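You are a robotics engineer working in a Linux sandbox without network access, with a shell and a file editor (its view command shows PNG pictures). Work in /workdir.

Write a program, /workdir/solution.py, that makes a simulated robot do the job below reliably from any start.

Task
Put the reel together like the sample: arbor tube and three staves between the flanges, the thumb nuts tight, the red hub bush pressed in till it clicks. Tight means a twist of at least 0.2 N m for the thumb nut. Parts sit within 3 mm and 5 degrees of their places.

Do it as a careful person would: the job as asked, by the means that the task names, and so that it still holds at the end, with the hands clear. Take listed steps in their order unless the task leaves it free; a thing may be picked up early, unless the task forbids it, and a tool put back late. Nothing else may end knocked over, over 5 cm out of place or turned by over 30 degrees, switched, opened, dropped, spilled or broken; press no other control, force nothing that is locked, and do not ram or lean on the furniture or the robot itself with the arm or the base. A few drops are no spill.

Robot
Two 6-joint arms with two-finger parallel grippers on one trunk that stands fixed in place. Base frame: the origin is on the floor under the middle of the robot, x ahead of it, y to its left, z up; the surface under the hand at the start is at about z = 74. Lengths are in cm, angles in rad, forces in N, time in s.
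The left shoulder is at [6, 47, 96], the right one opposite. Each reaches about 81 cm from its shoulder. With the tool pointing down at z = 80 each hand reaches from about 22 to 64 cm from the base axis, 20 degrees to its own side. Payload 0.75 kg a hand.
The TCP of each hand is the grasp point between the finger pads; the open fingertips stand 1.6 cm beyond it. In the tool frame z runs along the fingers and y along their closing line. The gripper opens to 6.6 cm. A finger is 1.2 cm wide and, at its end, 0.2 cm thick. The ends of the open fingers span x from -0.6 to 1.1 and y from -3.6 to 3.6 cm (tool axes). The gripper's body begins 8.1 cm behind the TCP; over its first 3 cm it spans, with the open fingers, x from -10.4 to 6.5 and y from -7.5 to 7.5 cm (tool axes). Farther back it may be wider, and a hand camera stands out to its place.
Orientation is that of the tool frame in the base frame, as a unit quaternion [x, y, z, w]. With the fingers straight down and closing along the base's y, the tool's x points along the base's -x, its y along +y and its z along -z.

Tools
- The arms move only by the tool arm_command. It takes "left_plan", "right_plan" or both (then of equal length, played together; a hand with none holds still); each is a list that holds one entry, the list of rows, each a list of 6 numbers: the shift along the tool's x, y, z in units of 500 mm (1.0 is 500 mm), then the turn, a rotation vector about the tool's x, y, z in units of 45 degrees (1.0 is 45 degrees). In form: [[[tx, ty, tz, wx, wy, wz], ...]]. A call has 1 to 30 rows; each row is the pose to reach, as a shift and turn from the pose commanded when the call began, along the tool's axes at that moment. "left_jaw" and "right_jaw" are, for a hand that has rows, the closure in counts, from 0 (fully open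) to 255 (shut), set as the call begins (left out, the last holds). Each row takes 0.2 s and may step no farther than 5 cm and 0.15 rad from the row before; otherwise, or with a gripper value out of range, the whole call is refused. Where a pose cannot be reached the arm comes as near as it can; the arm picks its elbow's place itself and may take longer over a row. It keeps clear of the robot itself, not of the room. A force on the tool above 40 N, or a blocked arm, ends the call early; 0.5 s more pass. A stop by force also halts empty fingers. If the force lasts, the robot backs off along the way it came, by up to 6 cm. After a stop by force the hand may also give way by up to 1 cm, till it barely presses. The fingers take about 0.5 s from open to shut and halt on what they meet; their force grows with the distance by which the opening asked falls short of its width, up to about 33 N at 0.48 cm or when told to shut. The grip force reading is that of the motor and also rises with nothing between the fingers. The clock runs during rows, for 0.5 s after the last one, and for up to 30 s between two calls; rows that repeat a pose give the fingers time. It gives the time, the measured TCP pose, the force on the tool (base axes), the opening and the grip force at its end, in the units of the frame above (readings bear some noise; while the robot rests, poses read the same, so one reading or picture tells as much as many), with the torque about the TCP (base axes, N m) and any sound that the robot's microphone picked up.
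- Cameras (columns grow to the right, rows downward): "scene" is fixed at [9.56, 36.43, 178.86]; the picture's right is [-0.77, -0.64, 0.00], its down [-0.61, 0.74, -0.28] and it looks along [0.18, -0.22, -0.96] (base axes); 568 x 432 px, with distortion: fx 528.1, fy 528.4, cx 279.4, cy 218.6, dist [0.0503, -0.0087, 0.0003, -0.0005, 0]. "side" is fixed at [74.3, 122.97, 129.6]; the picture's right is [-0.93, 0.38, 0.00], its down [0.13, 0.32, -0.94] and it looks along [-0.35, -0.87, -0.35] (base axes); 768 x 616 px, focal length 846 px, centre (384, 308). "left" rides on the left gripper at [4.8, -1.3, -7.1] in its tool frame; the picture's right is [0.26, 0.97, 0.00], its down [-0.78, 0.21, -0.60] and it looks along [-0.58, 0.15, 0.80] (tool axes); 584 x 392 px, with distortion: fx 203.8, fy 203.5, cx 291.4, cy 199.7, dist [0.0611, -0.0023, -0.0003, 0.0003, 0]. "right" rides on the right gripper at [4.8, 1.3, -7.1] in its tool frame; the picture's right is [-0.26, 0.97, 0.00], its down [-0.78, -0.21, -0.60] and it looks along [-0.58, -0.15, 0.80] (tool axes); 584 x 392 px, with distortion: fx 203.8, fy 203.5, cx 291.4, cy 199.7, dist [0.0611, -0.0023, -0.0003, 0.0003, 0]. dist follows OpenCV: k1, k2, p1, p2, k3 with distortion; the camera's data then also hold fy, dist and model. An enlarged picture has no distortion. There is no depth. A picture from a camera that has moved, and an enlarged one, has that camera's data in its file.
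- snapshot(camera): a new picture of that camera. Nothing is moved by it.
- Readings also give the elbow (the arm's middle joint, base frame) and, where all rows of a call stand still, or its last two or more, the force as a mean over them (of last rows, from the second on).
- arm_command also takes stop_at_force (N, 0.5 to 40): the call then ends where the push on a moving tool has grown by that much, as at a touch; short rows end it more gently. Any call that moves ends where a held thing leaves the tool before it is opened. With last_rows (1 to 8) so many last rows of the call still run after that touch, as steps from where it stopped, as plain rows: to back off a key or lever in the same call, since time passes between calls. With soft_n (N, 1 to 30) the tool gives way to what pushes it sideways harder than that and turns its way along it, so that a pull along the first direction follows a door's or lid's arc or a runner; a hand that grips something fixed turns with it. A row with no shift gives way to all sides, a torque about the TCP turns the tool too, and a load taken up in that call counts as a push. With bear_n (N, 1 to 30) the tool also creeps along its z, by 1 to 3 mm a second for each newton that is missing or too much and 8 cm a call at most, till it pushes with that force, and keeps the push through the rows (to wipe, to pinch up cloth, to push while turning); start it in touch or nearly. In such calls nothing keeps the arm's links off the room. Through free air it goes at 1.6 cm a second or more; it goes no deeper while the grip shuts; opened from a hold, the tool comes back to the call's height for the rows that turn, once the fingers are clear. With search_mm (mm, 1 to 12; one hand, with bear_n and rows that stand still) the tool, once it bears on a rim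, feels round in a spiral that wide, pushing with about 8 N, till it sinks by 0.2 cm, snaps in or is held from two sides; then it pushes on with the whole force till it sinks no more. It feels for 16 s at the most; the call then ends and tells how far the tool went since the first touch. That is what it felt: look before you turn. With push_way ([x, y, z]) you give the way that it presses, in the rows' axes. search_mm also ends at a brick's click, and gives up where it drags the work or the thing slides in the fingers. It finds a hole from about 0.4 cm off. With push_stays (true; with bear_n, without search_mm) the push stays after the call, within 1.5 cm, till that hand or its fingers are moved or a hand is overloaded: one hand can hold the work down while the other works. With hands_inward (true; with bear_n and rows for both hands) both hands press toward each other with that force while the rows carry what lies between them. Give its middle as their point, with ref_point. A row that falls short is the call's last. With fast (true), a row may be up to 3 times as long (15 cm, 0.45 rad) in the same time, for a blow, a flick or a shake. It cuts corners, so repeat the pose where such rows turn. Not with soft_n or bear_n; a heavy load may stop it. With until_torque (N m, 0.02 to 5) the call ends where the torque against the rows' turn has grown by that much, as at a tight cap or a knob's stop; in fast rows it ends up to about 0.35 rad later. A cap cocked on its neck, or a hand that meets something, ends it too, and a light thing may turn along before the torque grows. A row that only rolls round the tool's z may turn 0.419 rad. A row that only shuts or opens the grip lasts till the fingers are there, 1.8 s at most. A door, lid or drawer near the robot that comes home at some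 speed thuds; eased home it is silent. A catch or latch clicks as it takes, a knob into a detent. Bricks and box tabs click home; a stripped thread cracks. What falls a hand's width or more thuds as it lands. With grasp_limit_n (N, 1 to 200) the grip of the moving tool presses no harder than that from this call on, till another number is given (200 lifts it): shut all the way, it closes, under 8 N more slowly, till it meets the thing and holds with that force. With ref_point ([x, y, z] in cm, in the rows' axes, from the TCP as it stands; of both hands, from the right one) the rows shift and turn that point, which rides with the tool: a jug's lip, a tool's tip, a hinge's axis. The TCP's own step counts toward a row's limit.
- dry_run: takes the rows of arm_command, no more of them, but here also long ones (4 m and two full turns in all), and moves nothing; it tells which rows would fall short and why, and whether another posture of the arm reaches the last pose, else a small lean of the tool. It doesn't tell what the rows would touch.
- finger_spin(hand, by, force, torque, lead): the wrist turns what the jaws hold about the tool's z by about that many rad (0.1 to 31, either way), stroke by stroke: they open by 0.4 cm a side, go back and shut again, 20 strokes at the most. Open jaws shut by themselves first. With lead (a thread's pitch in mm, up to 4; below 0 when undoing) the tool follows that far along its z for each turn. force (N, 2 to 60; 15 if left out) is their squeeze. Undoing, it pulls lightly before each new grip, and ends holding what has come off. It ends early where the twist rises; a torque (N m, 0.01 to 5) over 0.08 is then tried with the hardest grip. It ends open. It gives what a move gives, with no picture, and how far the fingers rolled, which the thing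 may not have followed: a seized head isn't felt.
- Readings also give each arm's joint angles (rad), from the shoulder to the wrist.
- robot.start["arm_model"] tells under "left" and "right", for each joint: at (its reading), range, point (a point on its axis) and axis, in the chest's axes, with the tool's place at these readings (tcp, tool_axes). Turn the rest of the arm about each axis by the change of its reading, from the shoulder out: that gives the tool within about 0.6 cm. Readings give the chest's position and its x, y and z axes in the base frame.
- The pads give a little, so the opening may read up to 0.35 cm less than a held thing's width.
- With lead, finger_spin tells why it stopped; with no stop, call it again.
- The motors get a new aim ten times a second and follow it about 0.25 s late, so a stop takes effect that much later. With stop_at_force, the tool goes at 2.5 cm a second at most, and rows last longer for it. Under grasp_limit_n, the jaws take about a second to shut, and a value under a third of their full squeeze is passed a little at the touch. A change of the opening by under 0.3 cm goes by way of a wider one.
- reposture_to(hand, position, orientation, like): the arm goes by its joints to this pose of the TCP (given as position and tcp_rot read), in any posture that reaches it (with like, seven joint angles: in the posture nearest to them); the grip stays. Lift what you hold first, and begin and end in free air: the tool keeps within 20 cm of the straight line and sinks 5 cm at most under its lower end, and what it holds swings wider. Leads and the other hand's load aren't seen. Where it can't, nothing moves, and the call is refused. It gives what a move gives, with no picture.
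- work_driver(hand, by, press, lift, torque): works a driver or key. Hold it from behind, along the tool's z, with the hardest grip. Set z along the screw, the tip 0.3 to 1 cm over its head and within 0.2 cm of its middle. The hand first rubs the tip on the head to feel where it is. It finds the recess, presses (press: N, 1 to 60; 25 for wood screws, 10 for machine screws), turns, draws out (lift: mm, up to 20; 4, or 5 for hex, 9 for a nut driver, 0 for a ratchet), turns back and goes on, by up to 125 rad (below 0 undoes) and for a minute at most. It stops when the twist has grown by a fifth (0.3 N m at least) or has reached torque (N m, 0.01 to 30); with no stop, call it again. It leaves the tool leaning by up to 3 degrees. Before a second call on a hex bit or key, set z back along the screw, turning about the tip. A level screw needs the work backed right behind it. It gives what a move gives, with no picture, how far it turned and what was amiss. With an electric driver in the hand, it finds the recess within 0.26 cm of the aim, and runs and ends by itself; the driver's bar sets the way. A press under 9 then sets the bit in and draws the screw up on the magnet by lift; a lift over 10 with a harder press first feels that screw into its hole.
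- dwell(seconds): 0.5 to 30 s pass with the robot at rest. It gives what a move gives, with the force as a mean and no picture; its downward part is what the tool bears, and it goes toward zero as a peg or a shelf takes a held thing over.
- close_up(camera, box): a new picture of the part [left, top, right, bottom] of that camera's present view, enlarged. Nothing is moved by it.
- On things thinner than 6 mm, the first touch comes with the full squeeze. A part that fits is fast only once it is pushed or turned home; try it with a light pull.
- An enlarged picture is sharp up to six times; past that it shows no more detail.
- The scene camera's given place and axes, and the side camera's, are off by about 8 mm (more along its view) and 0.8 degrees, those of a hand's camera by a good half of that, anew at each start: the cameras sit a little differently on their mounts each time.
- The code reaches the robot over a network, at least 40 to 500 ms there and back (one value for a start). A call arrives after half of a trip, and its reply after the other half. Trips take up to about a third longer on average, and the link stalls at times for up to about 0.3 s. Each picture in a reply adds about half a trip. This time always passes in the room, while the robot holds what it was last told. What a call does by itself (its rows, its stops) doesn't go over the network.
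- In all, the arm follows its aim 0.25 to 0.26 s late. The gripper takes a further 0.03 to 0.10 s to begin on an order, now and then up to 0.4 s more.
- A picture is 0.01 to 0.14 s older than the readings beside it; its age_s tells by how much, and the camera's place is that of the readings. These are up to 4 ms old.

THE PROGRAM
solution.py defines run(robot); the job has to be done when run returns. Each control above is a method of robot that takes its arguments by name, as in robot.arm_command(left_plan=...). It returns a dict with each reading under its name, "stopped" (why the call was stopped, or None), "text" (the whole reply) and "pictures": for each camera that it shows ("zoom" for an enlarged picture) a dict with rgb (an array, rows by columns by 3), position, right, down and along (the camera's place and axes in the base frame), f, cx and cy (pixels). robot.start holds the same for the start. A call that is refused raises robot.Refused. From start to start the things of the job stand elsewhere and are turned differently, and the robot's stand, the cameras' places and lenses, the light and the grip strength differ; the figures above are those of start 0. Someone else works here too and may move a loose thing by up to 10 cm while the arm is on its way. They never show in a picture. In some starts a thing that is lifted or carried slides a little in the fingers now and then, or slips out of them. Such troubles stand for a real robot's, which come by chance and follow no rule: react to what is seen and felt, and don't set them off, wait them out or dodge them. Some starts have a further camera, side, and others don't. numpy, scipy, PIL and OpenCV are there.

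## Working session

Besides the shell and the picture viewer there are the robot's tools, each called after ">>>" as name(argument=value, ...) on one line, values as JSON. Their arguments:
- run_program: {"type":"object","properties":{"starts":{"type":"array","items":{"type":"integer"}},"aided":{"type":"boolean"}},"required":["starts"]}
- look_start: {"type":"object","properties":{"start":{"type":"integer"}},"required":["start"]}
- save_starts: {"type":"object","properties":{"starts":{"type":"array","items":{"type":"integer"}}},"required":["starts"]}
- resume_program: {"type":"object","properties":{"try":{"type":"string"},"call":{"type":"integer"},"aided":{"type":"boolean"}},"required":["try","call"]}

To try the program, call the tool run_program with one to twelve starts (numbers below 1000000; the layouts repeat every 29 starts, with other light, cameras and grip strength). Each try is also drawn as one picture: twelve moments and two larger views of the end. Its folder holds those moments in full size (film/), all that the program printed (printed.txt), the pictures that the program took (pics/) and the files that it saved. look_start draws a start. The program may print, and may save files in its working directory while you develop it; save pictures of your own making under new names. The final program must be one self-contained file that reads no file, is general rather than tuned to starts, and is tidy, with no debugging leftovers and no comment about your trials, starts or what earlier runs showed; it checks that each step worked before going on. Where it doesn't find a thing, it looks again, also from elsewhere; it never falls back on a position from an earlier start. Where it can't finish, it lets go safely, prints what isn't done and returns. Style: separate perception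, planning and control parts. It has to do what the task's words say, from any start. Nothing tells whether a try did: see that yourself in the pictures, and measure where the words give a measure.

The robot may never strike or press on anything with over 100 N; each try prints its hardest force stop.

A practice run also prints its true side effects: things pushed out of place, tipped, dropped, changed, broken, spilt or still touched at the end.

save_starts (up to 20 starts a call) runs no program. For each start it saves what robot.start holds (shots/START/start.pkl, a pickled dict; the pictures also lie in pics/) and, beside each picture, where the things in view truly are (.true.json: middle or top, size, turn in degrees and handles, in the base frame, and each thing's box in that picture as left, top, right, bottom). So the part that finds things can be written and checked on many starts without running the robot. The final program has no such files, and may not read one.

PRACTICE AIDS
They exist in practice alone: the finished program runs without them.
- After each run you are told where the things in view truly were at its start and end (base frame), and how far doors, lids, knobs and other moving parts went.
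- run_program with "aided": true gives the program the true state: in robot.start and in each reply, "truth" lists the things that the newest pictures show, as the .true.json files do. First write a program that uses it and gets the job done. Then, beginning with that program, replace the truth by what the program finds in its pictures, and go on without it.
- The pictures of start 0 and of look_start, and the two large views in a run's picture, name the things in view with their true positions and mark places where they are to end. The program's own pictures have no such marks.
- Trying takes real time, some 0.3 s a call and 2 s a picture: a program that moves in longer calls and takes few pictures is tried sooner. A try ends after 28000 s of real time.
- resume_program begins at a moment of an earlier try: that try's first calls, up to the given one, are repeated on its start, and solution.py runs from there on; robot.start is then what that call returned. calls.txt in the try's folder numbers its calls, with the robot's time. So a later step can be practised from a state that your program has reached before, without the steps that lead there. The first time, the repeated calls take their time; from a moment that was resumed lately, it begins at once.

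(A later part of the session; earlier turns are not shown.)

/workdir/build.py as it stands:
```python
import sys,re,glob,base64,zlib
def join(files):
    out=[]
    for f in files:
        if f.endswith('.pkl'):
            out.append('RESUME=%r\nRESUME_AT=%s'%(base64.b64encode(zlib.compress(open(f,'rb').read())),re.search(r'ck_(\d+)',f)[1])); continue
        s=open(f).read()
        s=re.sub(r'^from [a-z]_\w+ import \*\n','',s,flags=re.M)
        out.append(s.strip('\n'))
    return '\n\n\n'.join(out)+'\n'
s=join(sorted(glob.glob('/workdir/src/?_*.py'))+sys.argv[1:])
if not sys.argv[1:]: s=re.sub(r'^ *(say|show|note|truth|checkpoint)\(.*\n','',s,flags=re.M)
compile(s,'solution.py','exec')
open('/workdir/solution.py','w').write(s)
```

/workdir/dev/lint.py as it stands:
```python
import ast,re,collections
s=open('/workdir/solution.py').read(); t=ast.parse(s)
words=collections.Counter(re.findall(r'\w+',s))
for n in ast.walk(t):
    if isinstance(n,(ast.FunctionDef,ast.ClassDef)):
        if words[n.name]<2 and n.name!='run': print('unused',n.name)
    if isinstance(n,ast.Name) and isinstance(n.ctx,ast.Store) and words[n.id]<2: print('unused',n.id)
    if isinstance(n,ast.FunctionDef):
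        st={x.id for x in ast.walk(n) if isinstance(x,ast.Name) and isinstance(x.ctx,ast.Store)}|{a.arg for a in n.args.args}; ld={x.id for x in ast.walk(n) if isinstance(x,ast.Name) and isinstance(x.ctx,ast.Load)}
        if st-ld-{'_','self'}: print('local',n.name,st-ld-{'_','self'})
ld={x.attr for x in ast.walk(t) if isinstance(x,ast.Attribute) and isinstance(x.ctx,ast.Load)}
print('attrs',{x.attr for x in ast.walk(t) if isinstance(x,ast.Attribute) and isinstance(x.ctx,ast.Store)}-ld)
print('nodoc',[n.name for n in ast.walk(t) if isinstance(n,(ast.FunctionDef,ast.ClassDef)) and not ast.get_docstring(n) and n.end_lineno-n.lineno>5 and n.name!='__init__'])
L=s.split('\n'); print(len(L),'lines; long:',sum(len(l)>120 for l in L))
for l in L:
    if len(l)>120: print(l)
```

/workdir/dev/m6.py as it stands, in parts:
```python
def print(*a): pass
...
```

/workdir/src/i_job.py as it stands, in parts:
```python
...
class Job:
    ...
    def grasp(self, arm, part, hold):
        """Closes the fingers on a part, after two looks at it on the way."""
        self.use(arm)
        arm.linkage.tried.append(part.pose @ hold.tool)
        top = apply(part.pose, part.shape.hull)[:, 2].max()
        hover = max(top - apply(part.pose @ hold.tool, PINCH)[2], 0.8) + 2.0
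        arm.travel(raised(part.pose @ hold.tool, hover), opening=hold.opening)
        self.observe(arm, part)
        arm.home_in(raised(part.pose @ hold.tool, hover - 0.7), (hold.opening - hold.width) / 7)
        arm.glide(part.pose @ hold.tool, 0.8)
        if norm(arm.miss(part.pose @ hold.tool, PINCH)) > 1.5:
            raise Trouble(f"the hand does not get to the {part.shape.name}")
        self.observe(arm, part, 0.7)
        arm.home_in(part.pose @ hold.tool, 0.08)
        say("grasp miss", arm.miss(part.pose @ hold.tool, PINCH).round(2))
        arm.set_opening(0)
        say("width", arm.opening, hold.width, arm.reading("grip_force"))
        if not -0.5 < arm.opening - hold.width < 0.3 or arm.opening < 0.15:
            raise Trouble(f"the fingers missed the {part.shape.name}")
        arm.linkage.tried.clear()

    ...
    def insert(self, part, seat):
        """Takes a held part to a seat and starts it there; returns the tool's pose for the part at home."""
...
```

```bash
cd /workdir && ./L | cut -c1-150 | grep "move\|TROUBLE\|RESULT\|width"; cat > /tmp/t.py <<'E'
import glob,re,collections,numpy as np
W=collections.defaultdict(list)
M=collections.defaultdict(list)
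for f in sorted(glob.glob('/workdir/runs/0[2-5]*/log.txt')):
    if int(f.split('/')[3][:3])<28: continue
    t=open(f).read(); r=f.split('/')[3]
    for a,b,c in re.findall(r'\] width ([\d.]+) ([\d.]+) ([\d.]+)',t): W[float(b)].append((float(a)-float(b),float(c)))
    for a in re.findall(r'\] stroke [-\d.]+ ([\d.]+)',t): M['stroke opening'].append((float(a),r))
    for a in re.findall(r'\] TWISTS .*\] ([\d.]+)',t): M['tight opening'].append((float(a),r))
    for a in re.findall(r'\] mount ([\d.]+)',t): M['mount'].append((float(a),r))
    for a in re.findall(r' fix ([\d.]+)',t): M['fix'].append((float(a),r))
    for a in re.findall(r' reel ([\d.]+)',t): M['reel'].append((float(a),r))
    for n,a in re.findall(r' refresh ([a-z ]+) ([\d.]+)',t): M['refresh '+n].append((float(a),r))
    for n,a in re.findall(r' find ([a-z ]+) \[.*\] ([\d.]+) ',t):
        if float(a)>.45: M['find '+n].append((float(a),r))
    for n,a in re.findall(r' seat ([a-z ]+) ([\d.]+)',t):
        if float(a)>.4: M['seat '+n].append((float(a),r))
np.set_printoptions(precision=2,suppress=True)
for k,v in sorted(W.items()):
    v=np.array(v); print(k,len(v),np.sort(v[:,0])[:6],np.sort(v[:,0])[-4:],np.percentile(v[:,1],[2,50,100]))
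for k,v in sorted(M.items()):
    a=np.array([x for x,_ in v]); print(k,len(v),np.percentile(a,[1,3,10,50,99]),[(round(x,2),r[:3]+r[9:]) for x,r in sorted(v) if x>.4][:4])
E
python /tmp/t.py
```

```text
[447] move stave 1.57 1.57 [ 55. -35. 75.] 6.0
[457] width 5.96 6.0 33.4
[465] move stave 1.58 3.14 [ 56. -32. 80.] 1.7
[478] width 1.67 1.7 33.7
[500] width 1.97 2.05 33.3
[522] RESULT ['fit the upper flange', 'fit the thumb nut', 'fit the thumb nut', 'fit the thumb nut', 'fit the hub bush']
0.4 9 [-0.03 -0.01  0.01  0.03  0.08  0.09] [0.09 0.1  0.13 0.13] [21.12 30.   33.1 ]
0.58 80 [-0.12 -0.12 -0.12 -0.12 -0.11 -0.11] [-0.06 -0.06 -0.05 -0.04] [21.45 32.6  33.8 ]
1.7 31 [-0.09 -0.08 -0.07 -0.07 -0.07 -0.07] [-0.03 -0.03 -0.03 -0.02] [21.14 31.1  33.7 ]
2.05 319 [-0.13 -0.13 -0.13 -0.13 -0.13 -0.13] [-0.05 -0.05 -0.04 -0.03] [21.31 32.7  34.  ]
2.25 2 [-0.25 -0.24] [-0.25 -0.24] [22.11 22.3  22.5 ]
2.55 244 [-0.16 -0.14 -0.14 -0.14 -0.13 -0.13] [-0.02 -0.01 -0.01 -0.01] [20.69 31.9  33.9 ]
2.6 68 [-2.6  -2.6  -2.6  -0.18 -0.17 -0.17] [-0.08 -0.07 -0.06 -0.05] [20.03 30.5  33.8 ]
3.6 219 [-3.6  -0.47 -0.47 -0.44 -0.42 -0.42] [-0.16 -0.16 -0.15 -0.14] [20.67 32.5  33.7 ]
4.3 76 [-4.3  -4.3  -4.29 -4.29 -0.27 -0.27] [-0.1  -0.1  -0.09 -0.07] [17.15 32.6  33.7 ]
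4.5 86 [-0.12 -0.11 -0.11 -0.11 -0.1  -0.1 ] [0.08 0.09 0.09 0.11] [20.94 32.4  33.5 ]
6.0 3 [-0.04 -0.02 -0.02] [-0.04 -0.02 -0.02] [21.42 22.   33.4 ]
find arbor tube 137 [0.52 0.57 0.77 0.94 0.95] [(0.47, '040215'), (0.49, '046240'), (0.56, '046255'), (0.57, '046255')]
find hub bush 449 [0.86 0.88 0.88 0.91 0.94] [(0.81, '046258'), (0.82, '046258'), (0.86, '033146'), (0.86, '033146')]
find lower flange 372 [0.73 0.84 0.9  0.95 0.97] [(0.46, '037215'), (0.46, '037215'), (0.46, '037215'), (0.46, '037215')]
find stave 698 [0.47 0.49 0.67 0.91 0.96] [(0.46, '046255'), (0.46, '046255'), (0.47, '03021'), (0.47, '03121')]
find thumb nut 1209 [0.47 0.53 0.7  0.81 0.88] [(0.46, '02815'), (0.46, '02815'), (0.46, '02815'), (0.46, '02815')]
find upper flange 349 [0.65 0.72 0.81 0.92 0.96] [(0.56, '0289'), (0.63, '032129'), (0.65, '032129'), (0.65, '033133')]
fix 1029 [0.84 0.87 0.89 0.92 0.96] [(0.76, '034178'), (0.77, '032120'), (0.78, '02914'), (0.82, '034185')]
mount 64 [0.88 0.88 0.9  0.92 0.95] [(0.87, '040229'), (0.88, '046244'), (0.88, '034184'), (0.89, '037203')]
reel 7035 [0.   0.65 0.8  0.88 0.96] [(0.41, '046244'), (0.42, '046244'), (0.43, '040206'), (0.43, '042206')]
refresh arbor tube 550 [0.77 0.8  0.86 0.89 0.93] [(0.55, '03126'), (0.69, '03123'), (0.72, '03123'), (0.74, '046258')]
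refresh hub bush 174 [0.   0.47 0.79 0.9  0.94] [(0.44, '046248'), (0.47, '046248'), (0.48, '046248'), (0.48, '046248')]
refresh stave 897 [0.   0.07 0.79 0.88 0.93] [(0.41, '03121'), (0.41, '03124'), (0.41, '03124'), (0.42, '03125')]
refresh thumb nut 706 [0.   0.04 0.76 0.84 0.9 ] [(0.64, '040215'), (0.66, '040226'), (0.67, '040215'), (0.68, '03127')]
refresh upper flange 183 [0.35 0.76 0.85 0.93 0.96] [(0.73, '040215'), (0.76, '047244'), (0.76, '047244'), (0.78, '040215')]
seat arbor tube 80 [0.65 0.66 0.83 0.93 0.99] [(0.65, '033139'), (0.65, '033146'), (0.66, '032117'), (0.67, '03123')]
seat hub bush 106 [0.65 0.66 0.82 0.96 0.99] [(0.65, '046248'), (0.65, '046248'), (0.65, '046248'), (0.66, '046248')]
seat stave 245 [0.59 0.65 0.78 0.88 0.94] [(0.5, '032116'), (0.58, '032116'), (0.59, '032116'), (0.59, '032116')]
seat thumb nut 366 [0.45 0.81 0.86 0.9  0.98] [(0.41, '03018'), (0.44, '03022'), (0.45, '03010'), (0.45, '03011')]
seat upper flange 72 [0.9  0.91 0.93 0.95 0.97] [(0.86, '041206'), (0.91, '0307'), (0.91, '032116'), (0.92, '02813')]
stroke opening 1576 [2.3  2.41 2.43 2.47 2.53] [(2.24, '032118'), (2.24, '032119'), (2.25, '039203'), (2.26, '03021')]
tight opening 180 [2.21 2.24 2.26 2.32 2.48] [(2.07, '03010'), (2.16, '03010'), (2.22, '032124'), (2.24, '02811')]
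```

```bash
cd /workdir && cat > /tmp/e.py <<'E'
import sys; sys.path.insert(0,'/workdir'); from sub import *
sub('src/i_job.py','if not -0.5 < arm.opening','if not -0.7 < arm.opening')
E
python /tmp/e.py; python build.py && python dev/lint.py; cp solution.py final_candidate4.py; rm -rf src_bak5; cp -r src src_bak5; grep -n "say(\|show(\|note(\|truth\|checkpoint" solution.py
```

```text
local hides {'eye'}
local hides {'eye'}
attrs set()
nodoc ['edges']
2281 lines; long: 0
```

>>> run_program(starts=[300,301,302,303,304,305,306,307,308,309,310,311])

```text
start 300: the program ran to its end; ended at 1269 s after 683 calls; force stops 0; side effects: none; picture: runs/051_start300/film.png
truly, at the start (base frame, cm): lower reel flange middle [53.3, -4.1, 78.6], turned -159.0 degrees; arbor tube middle [40.0, -25.5, 77.6], turned -87.0 degrees; upper reel flange middle [51.8, 27.0, 75.3], turned -48.0 degrees; barrel stave middle [49.7, -22.9, 77.0], turned -108.0 degrees; barrel stave middle [65.6, -28.3, 77.0], turned -137.0 degrees; barrel stave middle [57.9, -42.0, 77.0], turned -120.0 degrees; hub bush middle [31.5, 14.4, 75.2], turned -103.0 degrees; thumb nut middle [42.7, -33.6, 75.2], turned -97.0 degrees; thumb nut middle [34.5, -26.3, 75.2], turned -100.0 degrees; thumb nut middle [41.9, -40.1, 75.2], turned -55.0 degrees
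truly, at the end (base frame, cm): lower reel flange middle [37.6, -9.4, 78.6], turned -148.0 degrees; arbor tube middle [37.6, -9.4, 78.0], turned -69.0 degrees; upper reel flange middle [37.6, -9.4, 82.1], turned -28.0 degrees; barrel stave middle [40.1, -13.2, 77.9], turned -57.0 degrees; barrel stave middle [33.0, -9.6, 77.9], turned -177.0 degrees; barrel stave middle [39.7, -5.3, 77.9], turned 62.0 degrees; hub bush middle [37.6, -9.4, 83.3], turned -144.0 degrees; thumb nut middle [32.6, -9.6, 83.0], turned -106.0 degrees; thumb nut middle [39.9, -4.9, 83.0], turned -142.0 degrees; thumb nut middle [40.3, -13.6, 83.0], turned -71.0 degrees
Trouble: the stave sits askew
The reel is put together.

start 301: the program ran to its end; ended at 1474 s after 807 calls; force stops 0; side effects: none; picture: runs/051_start301/film.png
truly, at the start (base frame, cm): lower reel flange middle [38.4, -5.1, 78.6], turned -96.0 degrees; arbor tube middle [27.3, -22.3, 77.6], turned -100.0 degrees; upper reel flange middle [37.4, 26.3, 75.3], turned -101.0 degrees; barrel stave middle [40.9, -20.9, 77.0], turned -103.0 degrees; barrel stave middle [54.4, -18.5, 77.0], turned 23.0 degrees; barrel stave middle [48.4, -34.2, 77.0], turned 45.0 degrees; hub bush middle [24.0, 10.9, 75.2], turned -95.0 degrees; thumb nut middle [23.7, -27.6, 75.2], turned -113.0 degrees; thumb nut middle [27.3, -35.2, 75.2], turned -91.0 degrees; thumb nut middle [33.4, -31.4, 75.2], turned -104.0 degrees
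truly, at the end (base frame, cm): lower reel flange middle [37.6, -7.1, 78.6], turned -93.0 degrees; arbor tube middle [37.5, -7.0, 78.1], turned -88.0 degrees; upper reel flange middle [37.7, -7.1, 82.1], turned -92.0 degrees; barrel stave middle [42.2, -7.4, 77.9], turned -3.0 degrees; barrel stave middle [35.4, -3.0, 77.9], turned 117.0 degrees; barrel stave middle [35.1, -11.0, 77.9], turned -122.0 degrees; hub bush middle [37.7, -7.1, 83.3], turned -9.0 degrees; thumb nut middle [34.9, -11.3, 83.0], turned -87.0 degrees; thumb nut middle [35.3, -2.7, 83.0], turned -117.0 degrees; thumb nut middle [42.6, -7.3, 83.0], turned -122.0 degrees
Trouble: the right arm stopped in row 10 (right hand): the held thing left the tool; the commanded pose is now the measured one
Trouble: the left arm stopped in row 14 (left hand): the held thing left the tool; the commanded pose is now the measured one
Trouble: the upper flange lies otherwise than it seemed
The reel is put together.

start 302: the program ran to its end; ended at 1226 s after 622 calls; force stops 0; side effects: none; picture: runs/051_start302/film.png
truly, at the start (base frame, cm): lower reel flange middle [52.0, -0.6, 78.6], turned -94.0 degrees; arbor tube middle [37.0, -18.7, 77.6], turned -57.0 degrees; upper reel flange middle [50.8, 28.8, 75.3], turned -54.0 degrees; barrel stave middle [48.0, -16.7, 77.0], turned 97.0 degrees; barrel stave middle [62.6, -15.4, 77.0], turned -82.0 degrees; barrel stave middle [57.9, -33.5, 77.0], turned 112.0 degrees; hub bush middle [33.8, 21.4, 75.2], turned -75.0 degrees; thumb nut middle [44.3, -26.8, 75.2], turned -91.0 degrees; thumb nut middle [33.7, -27.6, 75.2], turned -97.0 degrees; thumb nut middle [41.2, -32.4, 75.2], turned -105.0 degrees
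truly, at the end (base frame, cm): lower reel flange middle [34.6, -9.4, 78.6], turned -113.0 degrees; arbor tube middle [34.5, -9.4, 78.1], turned -51.0 degrees; upper reel flange middle [34.6, -9.4, 82.1], turned -114.0 degrees; barrel stave middle [34.1, -4.8, 77.9], turned 96.0 degrees; barrel stave middle [38.8, -11.2, 77.9], turned -23.0 degrees; barrel stave middle [30.9, -12.1, 77.9], turned -144.0 degrees; hub bush middle [34.6, -9.4, 83.3], turned -69.0 degrees; thumb nut middle [34.0, -4.4, 83.0], turned -103.0 degrees; thumb nut middle [39.1, -11.4, 83.0], turned 151.0 degrees; thumb nut middle [30.5, -12.4, 83.0], turned -111.0 degrees
Trouble: the thumb nut is not where it was
The reel is put together.

start 303: the program ran to its end; ended at 1444 s after 672 calls; force stops 0; side effects: none; picture: runs/051_start303/film.png
truly, at the start (base frame, cm): lower reel flange middle [54.7, -8.0, 78.6], turned -72.0 degrees; arbor tube middle [33.7, -23.2, 77.6], turned -123.0 degrees; upper reel flange middle [53.3, 18.8, 75.3], turned -80.0 degrees; barrel stave middle [48.3, -25.7, 77.0], turned 69.0 degrees; barrel stave middle [55.5, -33.9, 77.0], turned -93.0 degrees; barrel stave middle [42.1, -50.1, 77.0], turned -33.0 degrees; hub bush middle [33.5, -2.3, 75.2], turned -73.0 degrees; thumb nut middle [37.9, -29.8, 75.2], turned -97.0 degrees; thumb nut middle [40.8, -38.9, 75.2], turned -97.0 degrees; thumb nut middle [31.1, -44.0, 75.2], turned -112.0 degrees
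truly, at the end (base frame, cm): lower reel flange middle [37.3, -7.5, 78.6], turned -50.0 degrees; arbor tube middle [37.3, -7.6, 78.0], turned -112.0 degrees; upper reel flange middle [37.3, -7.5, 82.1], turned -50.0 degrees; barrel stave middle [33.0, -5.9, 77.9], turned 159.0 degrees; barrel stave middle [40.8, -4.5, 77.9], turned 40.0 degrees; barrel stave middle [38.1, -12.0, 77.9], turned -79.0 degrees; hub bush middle [37.3, -7.5, 83.3], turned -80.0 degrees; thumb nut middle [41.1, -4.3, 83.0], turned -127.0 degrees; thumb nut middle [38.1, -12.4, 83.0], turned -109.0 degrees; thumb nut middle [32.6, -5.7, 83.0], turned -114.0 degrees
Trouble: the stave is not where it was
The reel is put together.

start 304: the program ran to its end; ended at 1421 s after 758 calls; force stops 0; side effects: none; picture: runs/051_start304/film.png
truly, at the start (base frame, cm): lower reel flange middle [51.6, 16.9, 78.6], turned -86.0 degrees; arbor tube middle [38.6, -4.2, 77.6], turned -95.0 degrees; upper reel flange middle [47.5, 40.9, 75.3], turned -84.0 degrees; barrel stave middle [54.8, -3.8, 77.0], turned -63.0 degrees; barrel stave middle [49.8, -17.1, 77.0], turned -78.0 degrees; barrel stave middle [59.5, -11.1, 77.0], turned -93.0 degrees; hub bush middle [35.1, 22.2, 75.2], turned -115.0 degrees; thumb nut middle [44.0, -0.2, 75.2], turned -57.0 degrees; thumb nut middle [31.5, -11.1, 75.2], turned -72.0 degrees; thumb nut middle [50.7, -31.2, 75.2], turned 16.0 degrees
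truly, at the end (base frame, cm): lower reel flange middle [33.0, -9.3, 78.6], turned -85.0 degrees; arbor tube middle [32.9, -9.4, 78.1], turned -90.0 degrees; upper reel flange middle [33.0, -9.3, 82.1], turned -85.0 degrees; barrel stave middle [30.4, -5.5, 77.9], turned 125.0 degrees; barrel stave middle [37.5, -8.9, 77.9], turned 5.0 degrees; barrel stave middle [31.1, -13.4, 77.9], turned -115.0 degrees; hub bush middle [33.0, -9.3, 83.3], turned -111.0 degrees; thumb nut middle [30.9, -13.9, 83.0], turned -81.0 degrees; thumb nut middle [30.1, -5.2, 83.0], turned -145.0 degrees; thumb nut middle [38.0, -8.9, 83.0], turned 5.0 degrees
The reel is put together.

start 305: the program ran to its end; ended at 1457 s after 750 calls; force stops 0; side effects: none; picture: runs/051_start305/film.png
truly, at the start (base frame, cm): lower reel flange middle [44.7, 8.8, 78.6], turned -92.0 degrees; arbor tube middle [36.0, -9.2, 77.6], turned 65.0 degrees; upper reel flange middle [47.5, 36.3, 75.3], turned -59.0 degrees; barrel stave middle [50.3, -7.7, 77.0], turned -91.0 degrees; barrel stave middle [46.6, -20.2, 77.0], turned -80.0 degrees; barrel stave middle [59.1, -22.4, 77.0], turned -45.0 degrees; hub bush middle [29.8, 23.7, 75.2], turned -92.0 degrees; thumb nut middle [29.7, -13.5, 75.2], turned -80.0 degrees; thumb nut middle [35.5, -21.6, 75.2], turned -91.0 degrees; thumb nut middle [45.3, -35.9, 75.2], turned -52.0 degrees
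truly, at the end (base frame, cm): lower reel flange middle [30.8, -4.5, 78.6], turned -95.0 degrees; arbor tube middle [30.7, -4.5, 78.0], turned 75.0 degrees; upper reel flange middle [30.8, -4.5, 82.1], turned -94.0 degrees; barrel stave middle [28.8, -0.3, 77.9], turned 116.0 degrees; barrel stave middle [35.4, -4.8, 77.9], turned -5.0 degrees; barrel stave middle [28.2, -8.2, 77.9], turned -125.0 degrees; hub bush middle [30.8, -4.5, 83.3], turned -112.0 degrees; thumb nut middle [27.9, -8.6, 83.0], turned -125.0 degrees; thumb nut middle [35.7, -4.9, 83.0], turned -112.0 degrees; thumb nut middle [28.6, 0.0, 83.0], turned -47.0 degrees
Trouble: the hub bush is not where it was
The reel is put together.

start 306: the program ran to its end; ended at 1315 s after 670 calls; force stops 0; side effects: none; picture: runs/051_start306/film.png
truly, at the start (base frame, cm): lower reel flange middle [52.2, 0.3, 78.6], turned -104.0 degrees; arbor tube middle [34.6, -10.9, 77.6], turned 108.0 degrees; upper reel flange middle [56.5, 29.4, 75.3], turned -62.0 degrees; barrel stave middle [62.4, -17.9, 77.0], turned -74.0 degrees; barrel stave middle [54.1, -25.6, 77.0], turned -99.0 degrees; barrel stave middle [49.1, -38.3, 77.0], turned -71.0 degrees; hub bush middle [32.6, 17.8, 75.2], turned -103.0 degrees; thumb nut middle [42.9, -19.5, 75.2], turned -93.0 degrees; thumb nut middle [38.2, -25.4, 75.2], turned -59.0 degrees; thumb nut middle [31.0, -35.9, 75.2], turned -36.0 degrees
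truly, at the end (base frame, cm): lower reel flange middle [34.7, -6.9, 78.6], turned -99.0 degrees; arbor tube middle [34.8, -6.9, 78.0], turned 114.0 degrees; upper reel flange middle [34.8, -6.9, 82.1], turned -99.0 degrees; barrel stave middle [33.1, -2.6, 77.9], turned 112.0 degrees; barrel stave middle [31.8, -10.4, 77.9], turned -129.0 degrees; barrel stave middle [39.3, -7.5, 77.9], turned -10.0 degrees; hub bush middle [34.8, -6.9, 83.3], turned -82.0 degrees; thumb nut middle [31.6, -10.7, 83.0], turned -13.0 degrees; thumb nut middle [33.0, -2.2, 83.0], turned -56.0 degrees; thumb nut middle [39.7, -7.7, 83.0], turned -52.0 degrees
Trouble: the stave is not where it was
The reel is put together.

start 307: the program ran to its end; ended at 1374 s after 691 calls; force stops 0; side effects: none; picture: runs/051_start307/film.png
truly, at the start (base frame, cm): lower reel flange middle [36.0, -2.1, 78.6], turned -94.0 degrees; arbor tube middle [37.7, -25.6, 77.6], turned -124.0 degrees; upper reel flange middle [45.3, 26.8, 75.3], turned -55.0 degrees; barrel stave middle [52.9, -19.1, 77.0], turned -74.0 degrees; barrel stave middle [47.9, -28.9, 77.0], turned 54.0 degrees; barrel stave middle [48.7, -41.6, 77.0], turned -118.0 degrees; hub bush middle [27.5, 17.1, 75.2], turned -94.0 degrees; thumb nut middle [25.2, -22.9, 75.2], turned -102.0 degrees; thumb nut middle [28.6, -32.9, 75.2], turned -127.0 degrees; thumb nut middle [25.6, -42.4, 75.2], turned 1.0 degrees; sample reel middle [71.8, -4.5, 79.3], turned -90.0 degrees
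truly, at the end (base frame, cm): lower reel flange middle [31.8, -5.3, 78.6], turned -95.0 degrees; arbor tube middle [31.9, -5.3, 78.0], turned -101.0 degrees; upper reel flange middle [31.8, -5.4, 82.1], turned -95.0 degrees; barrel stave middle [29.2, -9.0, 77.9], turned -125.0 degrees; barrel stave middle [29.9, -1.2, 77.9], turned 115.0 degrees; barrel stave middle [36.4, -5.7, 77.9], turned -6.0 degrees; hub bush middle [31.8, -5.4, 83.3], turned -99.0 degrees; thumb nut middle [36.8, -5.8, 83.0], turned -95.0 degrees; thumb nut middle [28.9, -9.4, 83.0], turned -132.0 degrees; thumb nut middle [29.8, -0.8, 83.0], turned 25.0 degrees
Trouble: the stave is not where it was
The reel is put together.

start 308: the program ran to its end; ended at 1735 s after 817 calls; force stops 0; side effects: none; picture: runs/051_start308/film.png
truly, at the start (base frame, cm): lower reel flange middle [48.2, -2.7, 78.6], turned -88.0 degrees; arbor tube middle [33.5, -20.2, 77.6], turned 59.0 degrees; upper reel flange middle [46.9, 29.2, 75.3], turned -54.0 degrees; barrel stave middle [63.6, -17.6, 77.0], turned 106.0 degrees; barrel stave middle [46.9, -21.3, 77.0], turned -101.0 degrees; barrel stave middle [55.4, -34.5, 77.0], turned -115.0 degrees; hub bush middle [30.6, 6.8, 75.2], turned -89.0 degrees; thumb nut middle [37.2, -28.9, 75.2], turned -84.0 degrees; thumb nut middle [41.9, -28.9, 75.2], turned -78.0 degrees; thumb nut middle [35.1, -37.8, 75.2], turned -145.0 degrees
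truly, at the end (base frame, cm): lower reel flange middle [37.5, -7.1, 78.6], turned -106.0 degrees; arbor tube middle [37.5, -7.1, 78.0], turned 58.0 degrees; upper reel flange middle [37.5, -7.1, 82.1], turned -105.0 degrees; barrel stave middle [36.3, -2.7, 77.9], turned 105.0 degrees; barrel stave middle [42.0, -8.4, 77.9], turned -15.0 degrees; barrel stave middle [34.2, -10.4, 77.9], turned -135.0 degrees; hub bush middle [37.5, -7.1, 83.3], turned -90.0 degrees; thumb nut middle [36.3, -2.3, 83.0], turned -167.0 degrees; thumb nut middle [42.4, -8.5, 83.0], turned -95.0 degrees; thumb nut middle [34.0, -10.6, 83.0], turned -161.0 degrees
Trouble: the left arm stopped in row 15 (left hand): the held thing left the tool; the commanded pose is now the measured one
Trouble: the left arm stopped in row 11 (left hand): the held thing left the tool; the commanded pose is now the measured one
Trouble: the thumb nut has slipped out
Trouble: the right arm stopped in row 1 (right hand): the held thing left the tool; the commanded pose is now the measured one
The reel is put together.

start 309: the program ran to its end; ended at 1441 s after 699 calls; force stops 0; side effects: none; picture: runs/051_start309/film.png
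truly, at the start (base frame, cm): lower reel flange middle [51.0, 6.8, 78.6], turned -174.0 degrees; arbor tube middle [35.9, -9.7, 77.6], turned -75.0 degrees; upper reel flange middle [58.8, 37.5, 75.3], turned -98.0 degrees; barrel stave middle [58.3, -8.8, 77.0], turned -104.0 degrees; barrel stave middle [61.2, -21.1, 77.0], turned -68.0 degrees; barrel stave middle [46.8, -29.3, 77.0], turned -35.0 degrees; hub bush middle [42.0, 26.1, 75.2], turned -98.0 degrees; thumb nut middle [45.1, -15.4, 75.2], turned -64.0 degrees; thumb nut middle [38.3, -24.8, 75.2], turned -79.0 degrees; thumb nut middle [39.0, -32.1, 75.2], turned -167.0 degrees
truly, at the end (base frame, cm): lower reel flange middle [40.9, -10.9, 78.6], turned 165.0 degrees; arbor tube middle [41.0, -11.0, 78.0], turned -74.0 degrees; upper reel flange middle [40.9, -10.9, 82.1], turned 165.0 degrees; barrel stave middle [39.7, -15.3, 77.9], turned -105.0 degrees; barrel stave middle [37.7, -7.6, 77.9], turned 135.0 degrees; barrel stave middle [45.4, -9.6, 77.9], turned 14.0 degrees; hub bush middle [40.9, -10.9, 83.3], turned -68.0 degrees; thumb nut middle [45.8, -9.6, 83.0], turned -61.0 degrees; thumb nut middle [39.7, -15.7, 83.0], turned -169.0 degrees; thumb nut middle [37.4, -7.4, 83.0], turned 178.0 degrees
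Trouble: the thumb nut is not where it was
The reel is put together.

start 310: the program ran to its end; ended at 1281 s after 591 calls; force stops 0; side effects: none; picture: runs/051_start310/film.png
truly, at the start (base frame, cm): lower reel flange middle [50.8, 2.1, 78.6], turned 97.0 degrees; arbor tube middle [35.3, -7.8, 77.6], turned -83.0 degrees; upper reel flange middle [45.5, 25.9, 75.3], turned -99.0 degrees; barrel stave middle [49.5, -15.4, 77.0], turned -80.0 degrees; barrel stave middle [52.5, -25.5, 77.0], turned -105.0 degrees; barrel stave middle [46.0, -36.1, 77.0], turned -71.0 degrees; hub bush middle [32.7, 8.6, 75.2], turned -102.0 degrees; thumb nut middle [33.6, -23.1, 75.2], turned 26.0 degrees; thumb nut middle [27.4, -23.7, 75.2], turned -77.0 degrees; thumb nut middle [35.8, -30.1, 75.2], turned -113.0 degrees
truly, at the end (base frame, cm): lower reel flange middle [34.1, -7.8, 78.6], turned 97.0 degrees; arbor tube middle [34.1, -7.9, 78.0], turned -90.0 degrees; upper reel flange middle [34.1, -7.9, 82.1], turned -143.0 degrees; barrel stave middle [29.5, -8.3, 77.9], turned -173.0 degrees; barrel stave middle [36.0, -3.6, 77.9], turned 68.0 degrees; barrel stave middle [36.9, -11.5, 77.9], turned -53.0 degrees; hub bush middle [34.1, -7.9, 83.3], turned -111.0 degrees; thumb nut middle [37.1, -11.8, 83.0], turned -26.0 degrees; thumb nut middle [36.1, -3.2, 83.0], turned -116.0 degrees; thumb nut middle [29.1, -8.4, 83.0], turned -137.0 degrees
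The reel is put together.

start 311: the program ran to its end; ended at 1279 s after 661 calls; force stops 0; side effects: none; picture: runs/051_start311/film.png
truly, at the start (base frame, cm): lower reel flange middle [52.2, -1.2, 78.6], turned -101.0 degrees; arbor tube middle [43.2, -21.9, 77.6], turned -107.0 degrees; upper reel flange middle [49.5, 26.0, 75.3], turned -84.0 degrees; barrel stave middle [61.1, -22.8, 77.0], turned -98.0 degrees; barrel stave middle [52.0, -30.8, 77.0], turned -100.0 degrees; barrel stave middle [52.9, -45.0, 77.0], turned 2.0 degrees; hub bush middle [33.5, 10.5, 75.2], turned -84.0 degrees; thumb nut middle [37.7, -28.9, 75.2], turned -56.0 degrees; thumb nut middle [43.4, -34.6, 75.2], turned -91.0 degrees; thumb nut middle [32.6, -39.5, 75.2], turned 42.0 degrees
truly, at the end (base frame, cm): lower reel flange middle [38.2, -11.8, 78.6], turned -123.0 degrees; arbor tube middle [38.3, -11.8, 78.0], turned -95.0 degrees; upper reel flange middle [38.2, -11.8, 82.1], turned -123.0 degrees; barrel stave middle [38.5, -7.3, 77.9], turned 87.0 degrees; barrel stave middle [34.1, -13.9, 77.9], turned -153.0 degrees; barrel stave middle [41.9, -14.4, 77.9], turned -34.0 degrees; hub bush middle [38.2, -11.8, 83.3], turned -57.0 degrees; thumb nut middle [38.4, -6.8, 83.0], turned -73.0 degrees; thumb nut middle [42.3, -14.5, 83.0], turned -110.0 degrees; thumb nut middle [33.7, -14.1, 83.0], turned 39.0 degrees
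The reel is put together.
```

View /workdir/runs/051_start308/film.png

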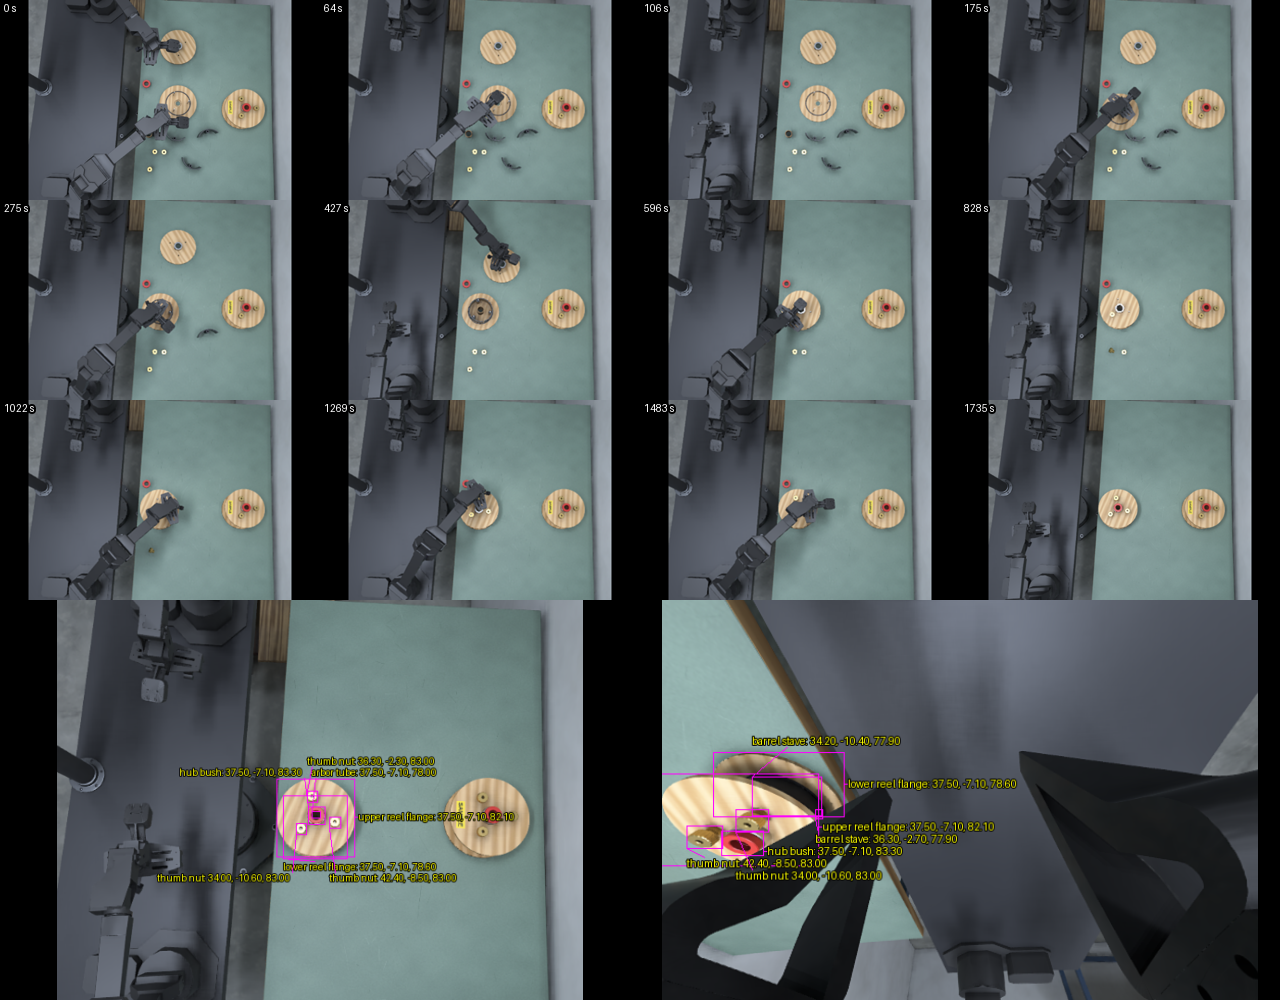

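```bash
cd /workdir
ls runs/051_start308; cat runs/051_start308/printed.txt
```

```text
calls.txt
film
film.png
pics
printed.txt
solution.py
Trouble: the left arm stopped in row 15 (left hand): the held thing left the tool; the commanded pose is now the measured one
Trouble: the left arm stopped in row 11 (left hand): the held thing left the tool; the commanded pose is now the measured one
Trouble: the thumb nut has slipped out
Trouble: the right arm stopped in row 1 (right hand): the held thing left the tool; the commanded pose is now the measured one
The reel is put together.
```

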